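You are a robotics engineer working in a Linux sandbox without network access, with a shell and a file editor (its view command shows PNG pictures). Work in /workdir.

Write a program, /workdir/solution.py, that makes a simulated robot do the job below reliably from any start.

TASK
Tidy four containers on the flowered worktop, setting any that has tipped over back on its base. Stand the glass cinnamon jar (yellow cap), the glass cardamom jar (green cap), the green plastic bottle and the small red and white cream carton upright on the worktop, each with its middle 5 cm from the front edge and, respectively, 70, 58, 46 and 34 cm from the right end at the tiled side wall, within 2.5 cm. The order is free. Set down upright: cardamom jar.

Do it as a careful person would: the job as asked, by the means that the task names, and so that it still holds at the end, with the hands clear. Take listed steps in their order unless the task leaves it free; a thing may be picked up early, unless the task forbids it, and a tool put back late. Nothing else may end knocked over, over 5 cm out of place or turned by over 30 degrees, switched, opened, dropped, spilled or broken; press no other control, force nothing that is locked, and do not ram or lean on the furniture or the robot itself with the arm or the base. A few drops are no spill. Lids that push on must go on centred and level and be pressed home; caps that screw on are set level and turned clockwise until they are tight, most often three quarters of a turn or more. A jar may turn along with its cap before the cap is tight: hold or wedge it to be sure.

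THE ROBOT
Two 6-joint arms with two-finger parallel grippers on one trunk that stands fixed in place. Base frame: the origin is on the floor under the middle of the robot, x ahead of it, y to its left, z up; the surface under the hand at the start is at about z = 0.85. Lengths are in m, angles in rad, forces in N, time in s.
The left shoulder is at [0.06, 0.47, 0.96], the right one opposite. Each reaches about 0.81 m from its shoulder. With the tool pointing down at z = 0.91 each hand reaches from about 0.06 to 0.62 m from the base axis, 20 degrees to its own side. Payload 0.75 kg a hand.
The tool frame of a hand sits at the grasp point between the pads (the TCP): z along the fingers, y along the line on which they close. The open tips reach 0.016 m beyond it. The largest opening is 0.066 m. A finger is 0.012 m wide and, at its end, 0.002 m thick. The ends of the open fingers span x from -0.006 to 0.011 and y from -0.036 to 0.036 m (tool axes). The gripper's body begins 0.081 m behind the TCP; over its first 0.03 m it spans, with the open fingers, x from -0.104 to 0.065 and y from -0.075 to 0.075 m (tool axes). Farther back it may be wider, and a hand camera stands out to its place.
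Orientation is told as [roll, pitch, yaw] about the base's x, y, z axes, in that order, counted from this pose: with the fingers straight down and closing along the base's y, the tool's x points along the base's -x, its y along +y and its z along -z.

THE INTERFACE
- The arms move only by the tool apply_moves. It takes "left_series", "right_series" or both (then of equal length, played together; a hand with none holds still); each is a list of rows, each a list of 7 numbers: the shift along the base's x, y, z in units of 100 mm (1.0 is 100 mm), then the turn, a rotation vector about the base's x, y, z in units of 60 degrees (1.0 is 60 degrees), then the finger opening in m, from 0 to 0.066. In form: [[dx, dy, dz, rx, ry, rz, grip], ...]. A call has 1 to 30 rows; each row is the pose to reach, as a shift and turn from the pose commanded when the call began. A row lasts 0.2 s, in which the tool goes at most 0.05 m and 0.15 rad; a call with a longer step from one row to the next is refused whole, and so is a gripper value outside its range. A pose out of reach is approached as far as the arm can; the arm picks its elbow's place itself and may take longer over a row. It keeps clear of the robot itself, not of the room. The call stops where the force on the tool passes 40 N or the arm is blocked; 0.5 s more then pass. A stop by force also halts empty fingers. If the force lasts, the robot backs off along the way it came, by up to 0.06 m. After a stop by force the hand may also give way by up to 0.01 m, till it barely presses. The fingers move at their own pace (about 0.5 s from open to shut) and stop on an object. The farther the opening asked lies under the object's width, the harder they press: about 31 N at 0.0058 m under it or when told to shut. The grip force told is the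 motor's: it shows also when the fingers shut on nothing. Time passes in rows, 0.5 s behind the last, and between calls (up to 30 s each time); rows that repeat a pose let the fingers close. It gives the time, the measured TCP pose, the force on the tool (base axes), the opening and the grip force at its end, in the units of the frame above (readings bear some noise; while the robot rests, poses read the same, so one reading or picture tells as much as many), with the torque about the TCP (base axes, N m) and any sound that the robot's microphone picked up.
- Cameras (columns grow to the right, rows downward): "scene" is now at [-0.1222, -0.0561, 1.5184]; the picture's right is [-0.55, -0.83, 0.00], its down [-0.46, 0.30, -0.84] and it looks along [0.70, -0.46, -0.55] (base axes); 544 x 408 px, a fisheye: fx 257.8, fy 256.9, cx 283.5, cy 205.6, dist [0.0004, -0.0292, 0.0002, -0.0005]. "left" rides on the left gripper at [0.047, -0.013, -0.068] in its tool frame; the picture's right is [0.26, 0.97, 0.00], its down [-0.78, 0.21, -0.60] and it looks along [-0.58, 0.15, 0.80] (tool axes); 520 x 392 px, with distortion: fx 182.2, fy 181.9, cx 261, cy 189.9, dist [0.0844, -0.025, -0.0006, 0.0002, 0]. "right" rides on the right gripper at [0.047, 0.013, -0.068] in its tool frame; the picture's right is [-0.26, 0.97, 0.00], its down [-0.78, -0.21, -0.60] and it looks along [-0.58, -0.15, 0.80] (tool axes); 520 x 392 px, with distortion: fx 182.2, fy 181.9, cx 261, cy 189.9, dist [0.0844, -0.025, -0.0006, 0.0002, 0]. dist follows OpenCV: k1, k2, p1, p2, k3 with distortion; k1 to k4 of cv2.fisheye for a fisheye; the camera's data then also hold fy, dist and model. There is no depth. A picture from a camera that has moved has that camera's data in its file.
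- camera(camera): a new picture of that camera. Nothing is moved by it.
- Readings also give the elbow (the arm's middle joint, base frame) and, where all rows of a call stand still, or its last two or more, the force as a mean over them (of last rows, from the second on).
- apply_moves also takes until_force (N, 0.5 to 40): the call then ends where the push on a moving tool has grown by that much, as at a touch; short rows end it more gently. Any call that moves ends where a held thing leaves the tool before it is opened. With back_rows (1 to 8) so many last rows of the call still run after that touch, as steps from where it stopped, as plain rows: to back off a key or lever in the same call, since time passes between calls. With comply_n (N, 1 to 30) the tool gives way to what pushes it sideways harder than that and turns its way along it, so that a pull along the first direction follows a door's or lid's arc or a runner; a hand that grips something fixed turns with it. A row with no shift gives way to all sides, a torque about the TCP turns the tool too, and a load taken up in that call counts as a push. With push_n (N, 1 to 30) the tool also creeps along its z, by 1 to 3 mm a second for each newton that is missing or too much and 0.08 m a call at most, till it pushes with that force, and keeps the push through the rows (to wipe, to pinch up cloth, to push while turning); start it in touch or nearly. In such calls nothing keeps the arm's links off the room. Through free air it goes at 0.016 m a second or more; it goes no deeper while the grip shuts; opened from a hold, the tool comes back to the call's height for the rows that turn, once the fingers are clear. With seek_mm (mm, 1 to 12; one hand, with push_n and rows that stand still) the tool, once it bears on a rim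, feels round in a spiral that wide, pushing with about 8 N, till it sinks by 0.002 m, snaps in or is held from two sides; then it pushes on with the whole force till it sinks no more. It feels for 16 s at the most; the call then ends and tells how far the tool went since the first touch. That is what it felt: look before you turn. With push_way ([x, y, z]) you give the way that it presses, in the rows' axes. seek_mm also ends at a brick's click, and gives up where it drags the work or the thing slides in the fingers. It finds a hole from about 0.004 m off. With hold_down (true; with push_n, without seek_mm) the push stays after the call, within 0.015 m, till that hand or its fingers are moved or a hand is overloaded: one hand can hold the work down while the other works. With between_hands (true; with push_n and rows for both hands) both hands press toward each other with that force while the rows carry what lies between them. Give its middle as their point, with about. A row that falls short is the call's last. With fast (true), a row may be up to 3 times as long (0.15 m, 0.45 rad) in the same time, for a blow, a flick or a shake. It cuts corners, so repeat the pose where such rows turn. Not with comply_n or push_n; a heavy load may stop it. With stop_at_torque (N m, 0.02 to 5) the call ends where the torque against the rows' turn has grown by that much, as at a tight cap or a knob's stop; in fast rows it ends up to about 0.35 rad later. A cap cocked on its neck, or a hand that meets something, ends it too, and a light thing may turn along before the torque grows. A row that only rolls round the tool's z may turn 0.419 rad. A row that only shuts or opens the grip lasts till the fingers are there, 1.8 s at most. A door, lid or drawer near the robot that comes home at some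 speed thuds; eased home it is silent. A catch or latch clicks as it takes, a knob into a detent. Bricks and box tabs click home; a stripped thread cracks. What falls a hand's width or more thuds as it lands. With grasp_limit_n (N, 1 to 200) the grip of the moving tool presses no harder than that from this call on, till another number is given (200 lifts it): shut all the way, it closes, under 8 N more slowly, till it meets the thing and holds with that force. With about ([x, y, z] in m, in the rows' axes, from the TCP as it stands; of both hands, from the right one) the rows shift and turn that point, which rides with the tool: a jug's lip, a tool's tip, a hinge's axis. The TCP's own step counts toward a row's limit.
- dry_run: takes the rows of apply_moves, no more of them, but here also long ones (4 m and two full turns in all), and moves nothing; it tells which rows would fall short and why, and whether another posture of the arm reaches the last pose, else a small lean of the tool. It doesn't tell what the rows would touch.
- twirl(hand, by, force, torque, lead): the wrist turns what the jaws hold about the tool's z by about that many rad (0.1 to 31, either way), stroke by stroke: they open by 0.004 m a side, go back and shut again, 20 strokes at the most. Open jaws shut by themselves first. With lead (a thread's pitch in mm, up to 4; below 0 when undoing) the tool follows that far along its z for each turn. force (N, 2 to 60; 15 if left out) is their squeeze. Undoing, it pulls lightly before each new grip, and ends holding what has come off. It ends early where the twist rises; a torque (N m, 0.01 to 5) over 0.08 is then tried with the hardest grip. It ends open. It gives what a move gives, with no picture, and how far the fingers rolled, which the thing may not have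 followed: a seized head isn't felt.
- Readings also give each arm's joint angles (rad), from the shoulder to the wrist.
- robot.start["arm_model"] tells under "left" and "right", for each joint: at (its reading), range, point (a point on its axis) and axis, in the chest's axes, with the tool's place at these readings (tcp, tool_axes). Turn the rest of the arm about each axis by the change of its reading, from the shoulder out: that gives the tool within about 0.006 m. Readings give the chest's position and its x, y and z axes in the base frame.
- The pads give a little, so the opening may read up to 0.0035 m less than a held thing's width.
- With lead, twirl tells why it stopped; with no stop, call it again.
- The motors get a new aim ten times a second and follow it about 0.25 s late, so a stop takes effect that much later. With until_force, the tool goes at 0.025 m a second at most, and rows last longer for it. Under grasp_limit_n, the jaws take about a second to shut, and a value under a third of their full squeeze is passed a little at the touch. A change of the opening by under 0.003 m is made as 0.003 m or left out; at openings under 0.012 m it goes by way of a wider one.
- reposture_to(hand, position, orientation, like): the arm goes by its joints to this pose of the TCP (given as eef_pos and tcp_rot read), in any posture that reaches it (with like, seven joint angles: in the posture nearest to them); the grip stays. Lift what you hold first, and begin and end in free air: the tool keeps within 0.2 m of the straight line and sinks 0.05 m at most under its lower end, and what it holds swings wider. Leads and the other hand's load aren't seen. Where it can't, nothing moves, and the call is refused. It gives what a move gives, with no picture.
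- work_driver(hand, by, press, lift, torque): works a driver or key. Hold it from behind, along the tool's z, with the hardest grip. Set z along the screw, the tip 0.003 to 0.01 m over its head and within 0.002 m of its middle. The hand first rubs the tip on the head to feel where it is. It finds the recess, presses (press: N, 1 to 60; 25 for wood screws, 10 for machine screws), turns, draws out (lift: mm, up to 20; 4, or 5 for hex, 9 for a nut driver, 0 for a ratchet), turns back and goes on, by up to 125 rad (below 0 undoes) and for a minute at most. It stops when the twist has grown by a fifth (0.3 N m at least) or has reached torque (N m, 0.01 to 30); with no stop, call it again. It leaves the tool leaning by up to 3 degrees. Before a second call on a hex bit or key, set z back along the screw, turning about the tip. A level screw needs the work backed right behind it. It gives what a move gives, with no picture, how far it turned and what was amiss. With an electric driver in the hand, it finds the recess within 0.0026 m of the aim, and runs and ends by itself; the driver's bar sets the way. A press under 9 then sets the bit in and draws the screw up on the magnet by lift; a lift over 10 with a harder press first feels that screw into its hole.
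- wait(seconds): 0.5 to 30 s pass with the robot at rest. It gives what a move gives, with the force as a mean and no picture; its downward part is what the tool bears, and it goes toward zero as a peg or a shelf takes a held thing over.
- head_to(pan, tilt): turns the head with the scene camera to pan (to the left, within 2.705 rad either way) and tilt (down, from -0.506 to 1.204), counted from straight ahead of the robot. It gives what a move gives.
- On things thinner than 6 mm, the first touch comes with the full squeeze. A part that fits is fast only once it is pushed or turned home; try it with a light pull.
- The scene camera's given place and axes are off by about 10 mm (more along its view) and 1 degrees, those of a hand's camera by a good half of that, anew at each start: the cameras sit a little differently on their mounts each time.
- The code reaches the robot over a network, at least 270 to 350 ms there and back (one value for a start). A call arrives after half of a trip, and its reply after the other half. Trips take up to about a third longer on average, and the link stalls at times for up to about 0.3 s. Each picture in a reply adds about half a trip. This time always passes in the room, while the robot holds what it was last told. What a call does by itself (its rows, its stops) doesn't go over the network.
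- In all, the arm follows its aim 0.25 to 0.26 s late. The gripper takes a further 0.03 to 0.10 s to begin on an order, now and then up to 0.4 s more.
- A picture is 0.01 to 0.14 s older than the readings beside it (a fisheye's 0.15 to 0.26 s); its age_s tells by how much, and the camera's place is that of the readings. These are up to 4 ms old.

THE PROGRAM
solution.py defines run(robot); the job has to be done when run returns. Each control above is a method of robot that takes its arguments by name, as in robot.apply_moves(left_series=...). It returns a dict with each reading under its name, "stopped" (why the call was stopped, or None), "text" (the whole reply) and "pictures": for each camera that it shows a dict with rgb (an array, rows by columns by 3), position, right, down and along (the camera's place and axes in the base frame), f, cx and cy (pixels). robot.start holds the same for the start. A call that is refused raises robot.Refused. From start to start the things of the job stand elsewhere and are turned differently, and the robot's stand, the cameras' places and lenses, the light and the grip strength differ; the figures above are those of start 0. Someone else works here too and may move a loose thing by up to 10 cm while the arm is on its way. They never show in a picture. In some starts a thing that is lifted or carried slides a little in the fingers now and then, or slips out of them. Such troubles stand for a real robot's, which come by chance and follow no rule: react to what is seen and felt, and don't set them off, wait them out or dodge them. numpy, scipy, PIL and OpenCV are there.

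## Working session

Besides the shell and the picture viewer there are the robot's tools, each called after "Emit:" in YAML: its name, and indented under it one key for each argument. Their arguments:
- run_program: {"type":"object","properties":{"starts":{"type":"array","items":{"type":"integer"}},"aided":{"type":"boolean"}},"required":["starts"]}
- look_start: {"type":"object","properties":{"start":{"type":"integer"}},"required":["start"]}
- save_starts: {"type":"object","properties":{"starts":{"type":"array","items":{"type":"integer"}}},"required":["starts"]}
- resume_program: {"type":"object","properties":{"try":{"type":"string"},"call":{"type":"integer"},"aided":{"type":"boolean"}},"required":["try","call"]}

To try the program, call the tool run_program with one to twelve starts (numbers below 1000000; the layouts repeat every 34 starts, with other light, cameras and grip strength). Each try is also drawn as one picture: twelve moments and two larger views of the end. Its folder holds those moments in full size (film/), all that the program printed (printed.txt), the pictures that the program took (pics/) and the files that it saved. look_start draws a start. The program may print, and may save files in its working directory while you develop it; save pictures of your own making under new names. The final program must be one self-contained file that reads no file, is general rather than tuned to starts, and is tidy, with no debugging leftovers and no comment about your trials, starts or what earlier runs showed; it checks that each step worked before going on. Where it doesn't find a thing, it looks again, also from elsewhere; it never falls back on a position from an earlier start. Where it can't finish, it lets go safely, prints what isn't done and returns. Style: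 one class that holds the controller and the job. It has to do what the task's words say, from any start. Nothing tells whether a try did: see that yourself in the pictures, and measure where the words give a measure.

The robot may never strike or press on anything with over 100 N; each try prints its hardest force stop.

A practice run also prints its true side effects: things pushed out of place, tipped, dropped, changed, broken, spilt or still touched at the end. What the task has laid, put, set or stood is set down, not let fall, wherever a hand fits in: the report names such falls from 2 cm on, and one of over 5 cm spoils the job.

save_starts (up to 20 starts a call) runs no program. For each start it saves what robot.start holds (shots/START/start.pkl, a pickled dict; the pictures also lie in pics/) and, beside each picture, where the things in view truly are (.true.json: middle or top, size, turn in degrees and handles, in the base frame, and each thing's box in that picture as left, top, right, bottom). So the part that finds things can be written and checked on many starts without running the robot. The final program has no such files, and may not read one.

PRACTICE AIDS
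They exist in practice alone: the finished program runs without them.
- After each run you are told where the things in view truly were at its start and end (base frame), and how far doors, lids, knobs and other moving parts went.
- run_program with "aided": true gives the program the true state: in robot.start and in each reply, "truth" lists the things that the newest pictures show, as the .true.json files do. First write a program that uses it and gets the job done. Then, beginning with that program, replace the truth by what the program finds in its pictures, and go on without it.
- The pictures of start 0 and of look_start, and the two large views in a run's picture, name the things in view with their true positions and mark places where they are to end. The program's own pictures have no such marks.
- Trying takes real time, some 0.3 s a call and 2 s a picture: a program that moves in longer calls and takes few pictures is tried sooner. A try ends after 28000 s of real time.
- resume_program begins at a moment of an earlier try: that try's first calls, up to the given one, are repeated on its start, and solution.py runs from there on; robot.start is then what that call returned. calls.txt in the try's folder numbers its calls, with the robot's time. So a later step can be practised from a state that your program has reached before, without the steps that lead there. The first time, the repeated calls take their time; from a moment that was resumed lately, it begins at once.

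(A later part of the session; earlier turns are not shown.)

View /workdir/v/s1.png

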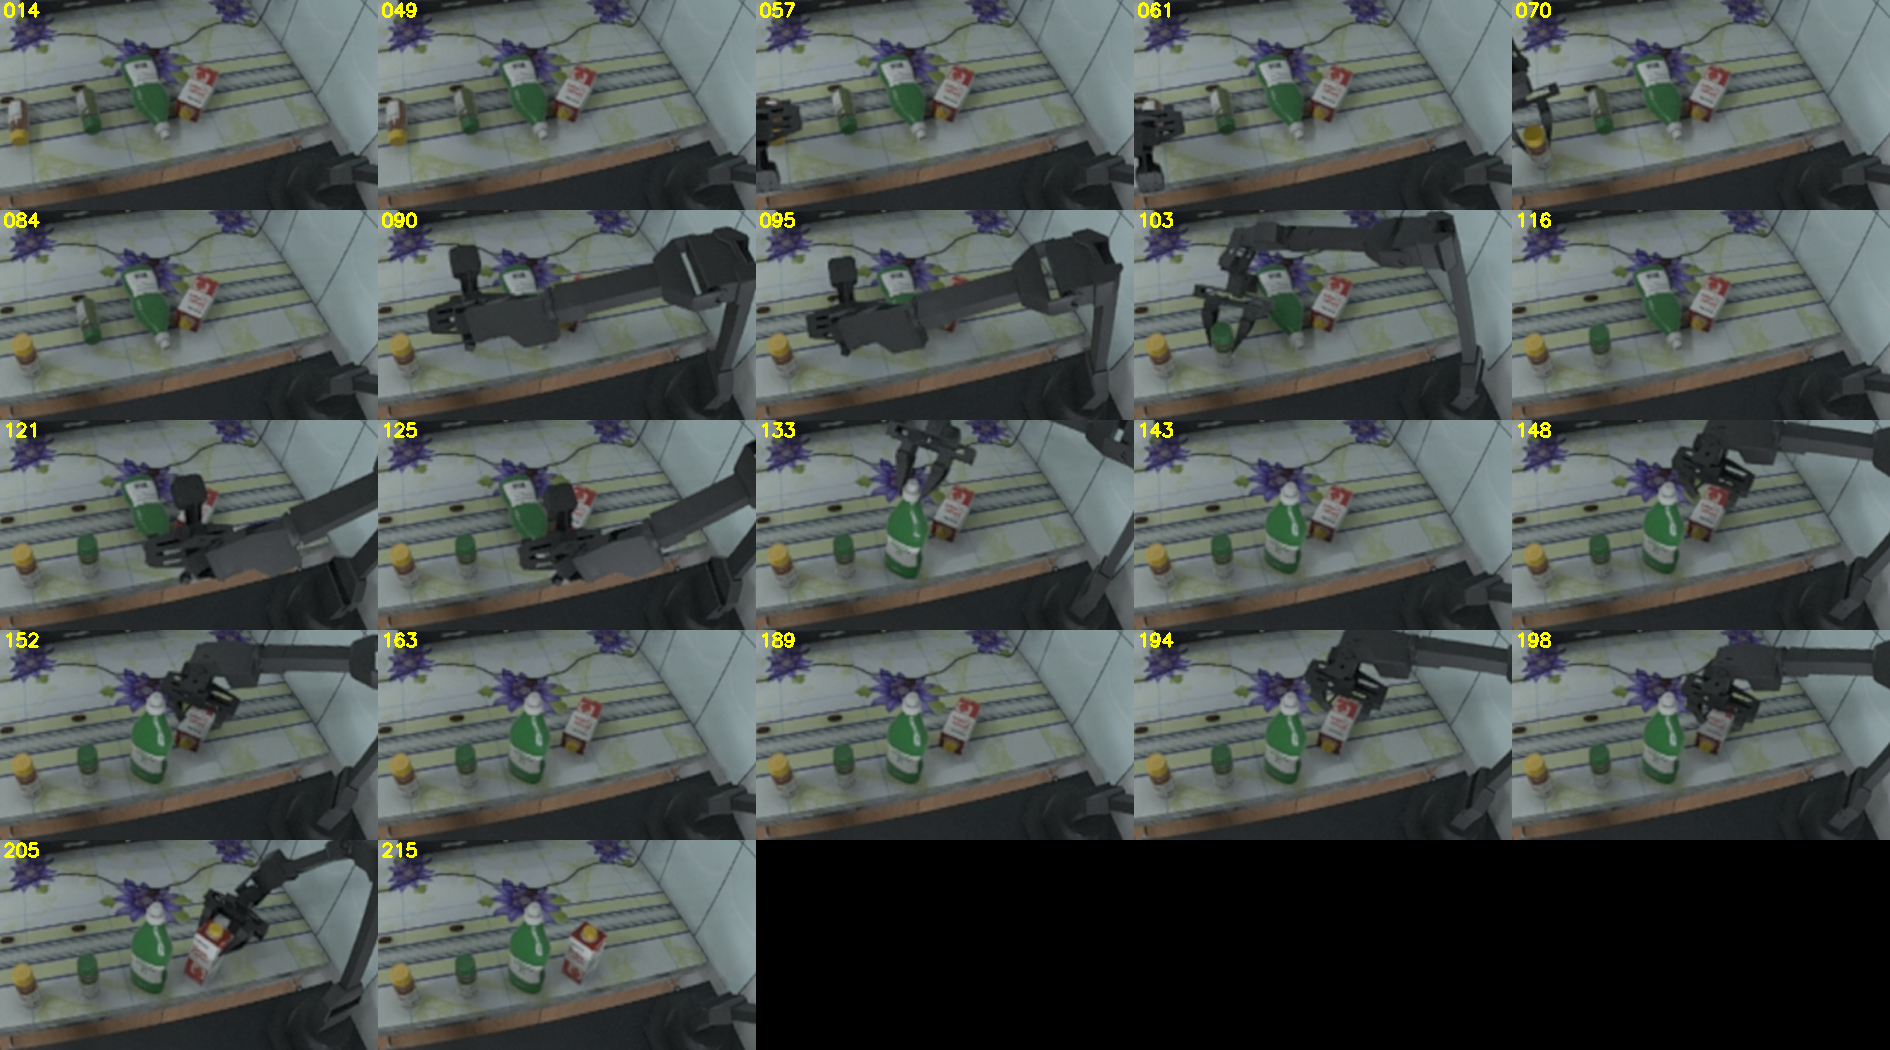

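View /workdir/v/s2.png

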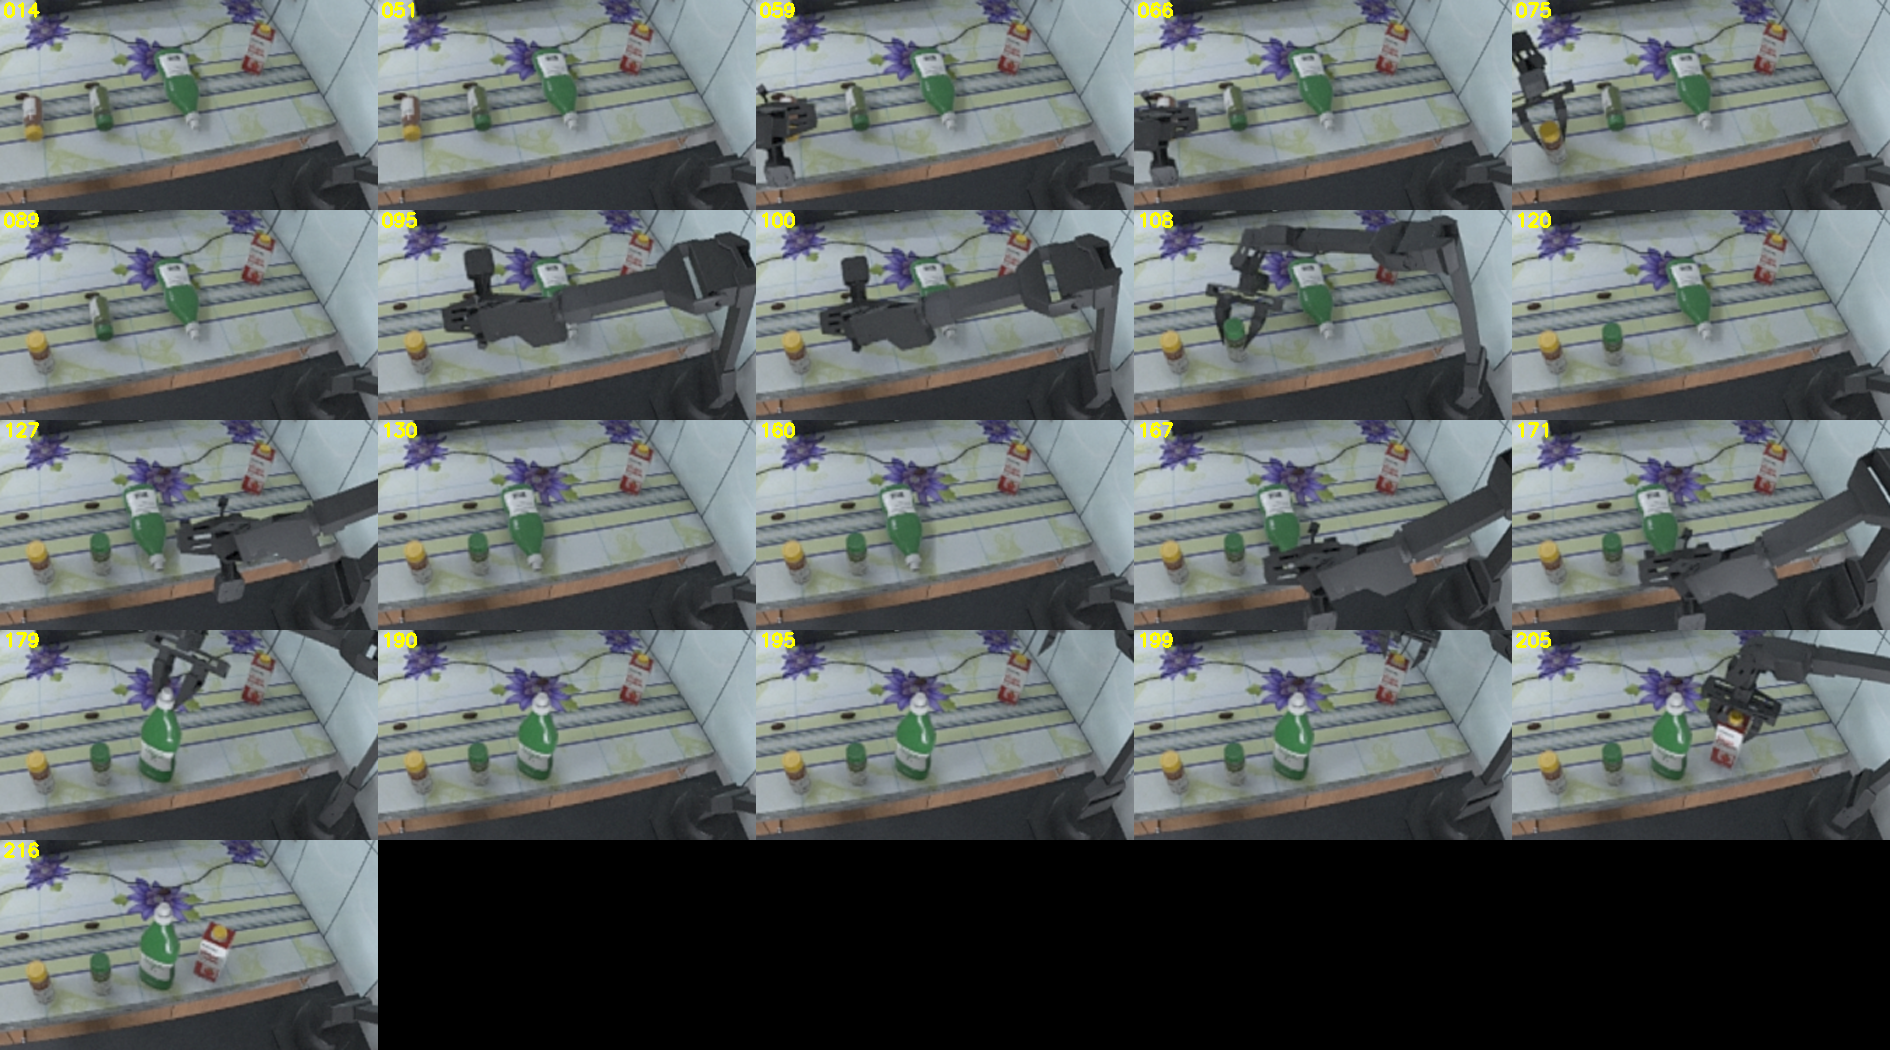

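```bash
cd /workdir; python3 dev/sheet.py 014_start1717 s1; python3 dev/sheet.py 014_start909091 s2; for r in runs/013_* runs/014_*; do echo $r $(ls $r/pics/*.png | wc -l) $(cmp $r/solution.py solution.py && echo same); done; grep -n "open(\|pickle\|truth\|import " solution.py; grep -c "^class " solution.py
```

```text
016s 020r 024r 028r 032r 037l 041l 045l 049l 051s 058l 059s 064l 065s 073l 074s 089s 094r 095s 102r 103s 113r 114s 127s 131r 132s 135r 136s 141r 145s 148r 151r 155r 158r 163l 166l 169l 173l 175s 181r 182s 185r 186s 193r 194s 203s 207r 208s 211r 212s 217r 218s 229s
014s 018r 022r 026r 030r 035l 039l 043l 047l 049s 054l 055s 061l 062s 071l 072s 086s 092r 093s 096r 097s 104r 105s 118s 122r 123s 126r 127s 130s 133r 136r 140r 143r 148l 151l 154l 158l 160s 166r 167s 170r 171s 178r 179s 182r 183s 192s 196r 197s 200r 201s 206r 207s 210r 211s 221s
runs/013_start199999 50 same
runs/013_start333337 58 same
runs/013_start3400 60 same
runs/013_start512345 46 same
runs/013_start620031 46 same
runs/013_start64007 46 same
runs/013_start8123 48 same
runs/014_start1717 61 same
runs/014_start271828 46 same
runs/014_start45062 46 same
runs/014_start458900 46 same
runs/014_start742424 46 same
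runs/014_start909091 64 same
13:import itertools
14:from contextlib import contextmanager
15:from types import SimpleNamespace as Record
17:import cv2
18:import numpy as np
19:from numpy.linalg import inv, norm
20:from scipy.ndimage import gaussian_filter1d, map_coordinates
21:from scipy.optimize import least_squares, minimize
22:from scipy.spatial.transform import Rotation
1
```

View /workdir/v/s1.png

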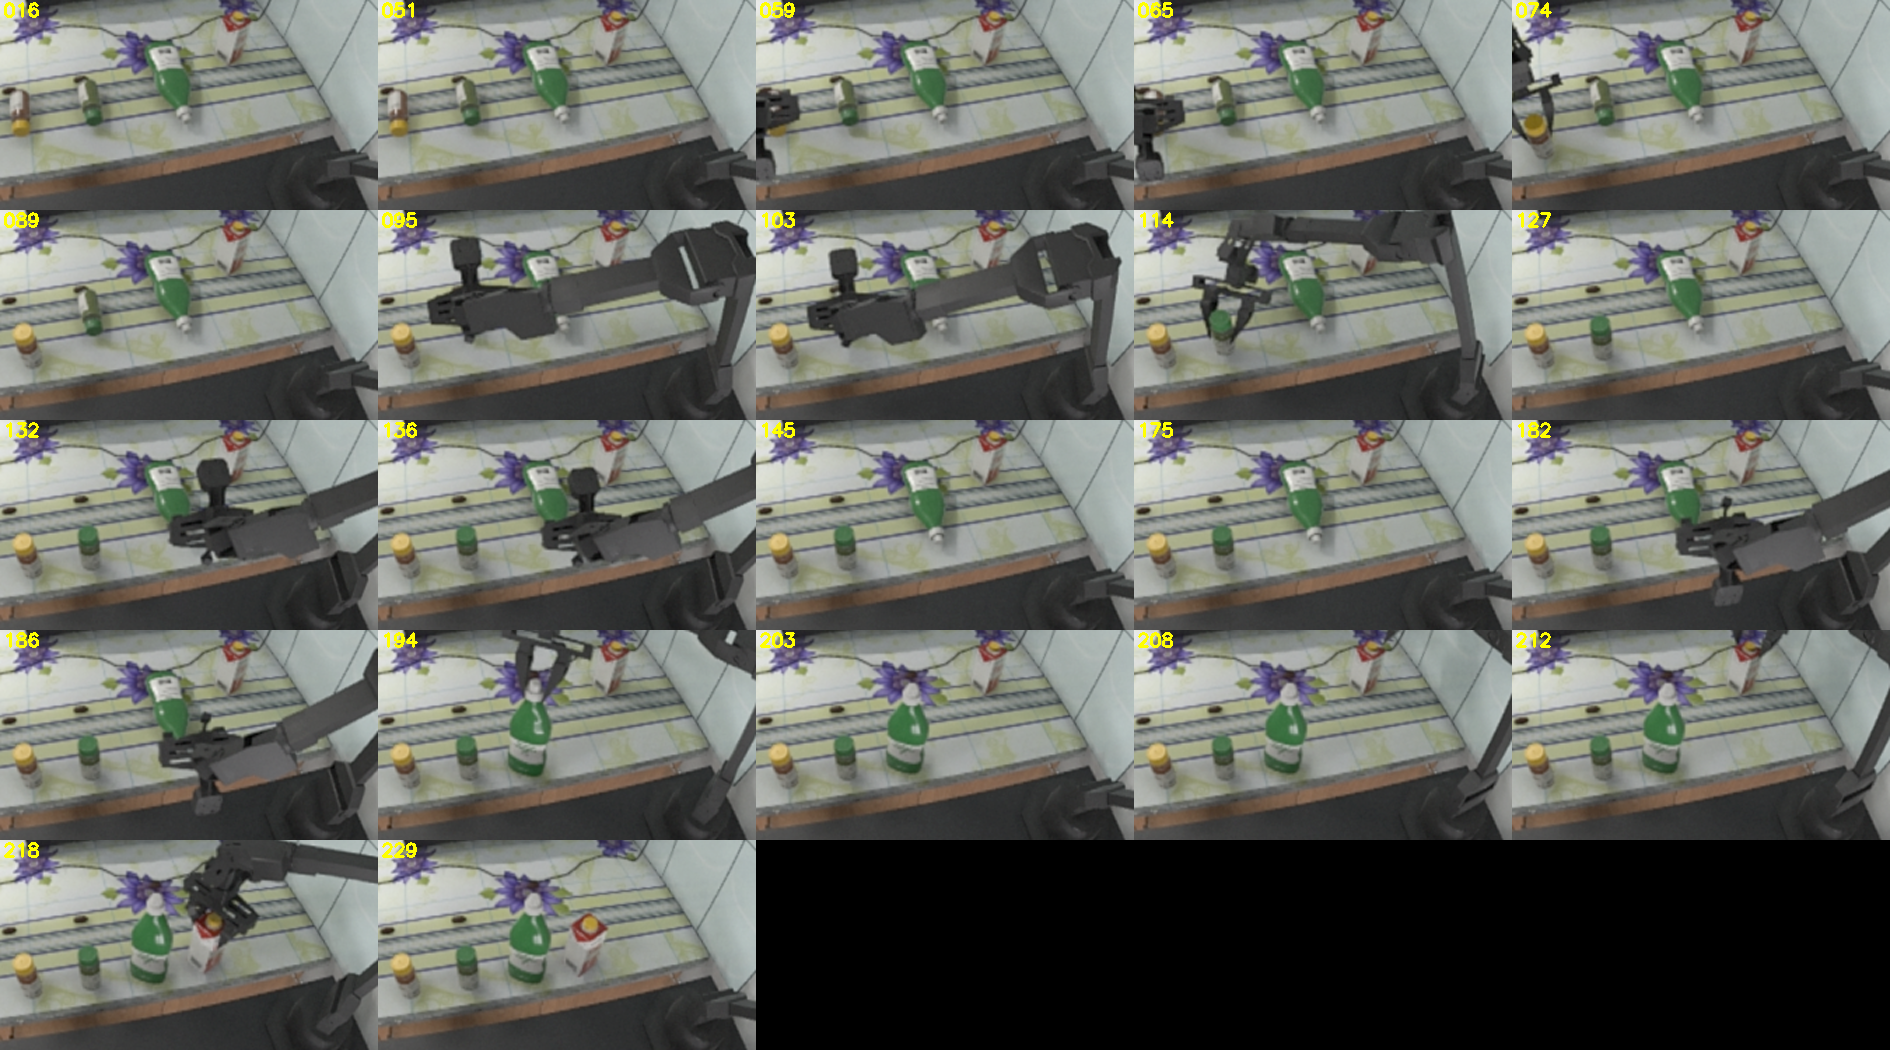

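View /workdir/v/s2.png

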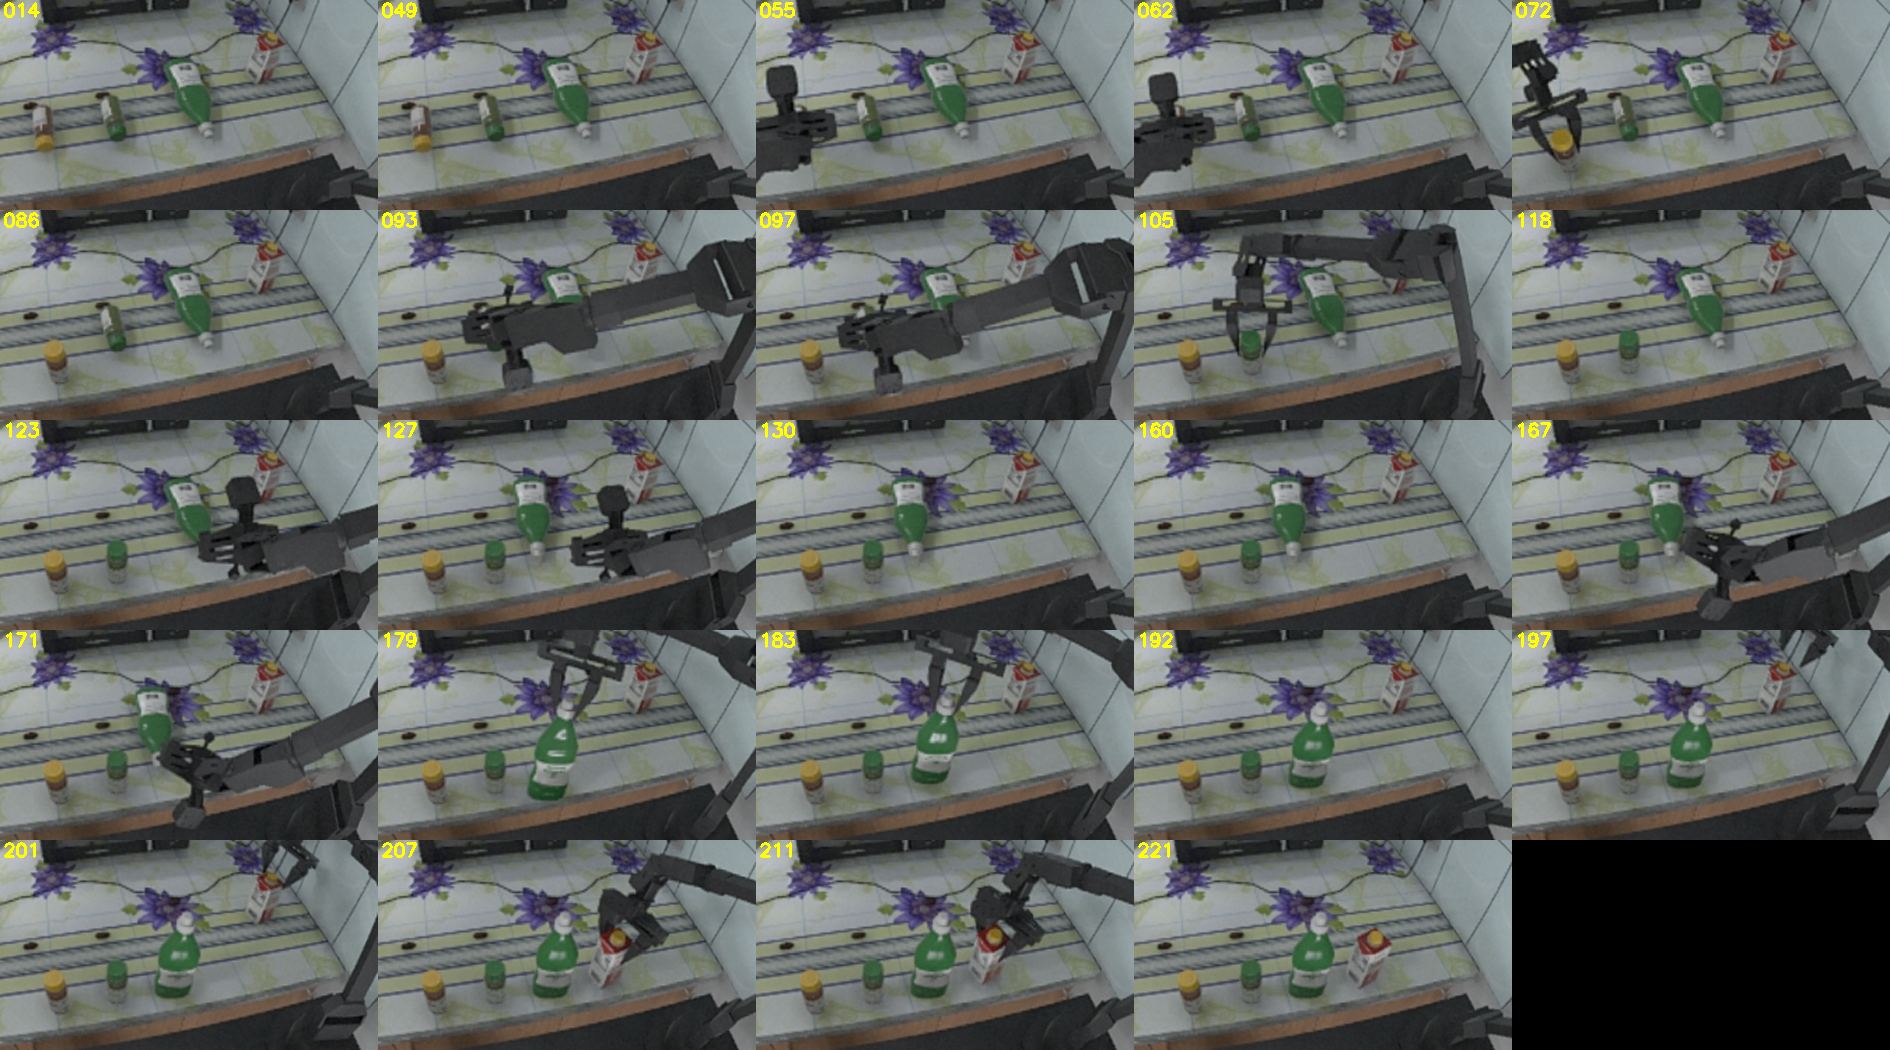

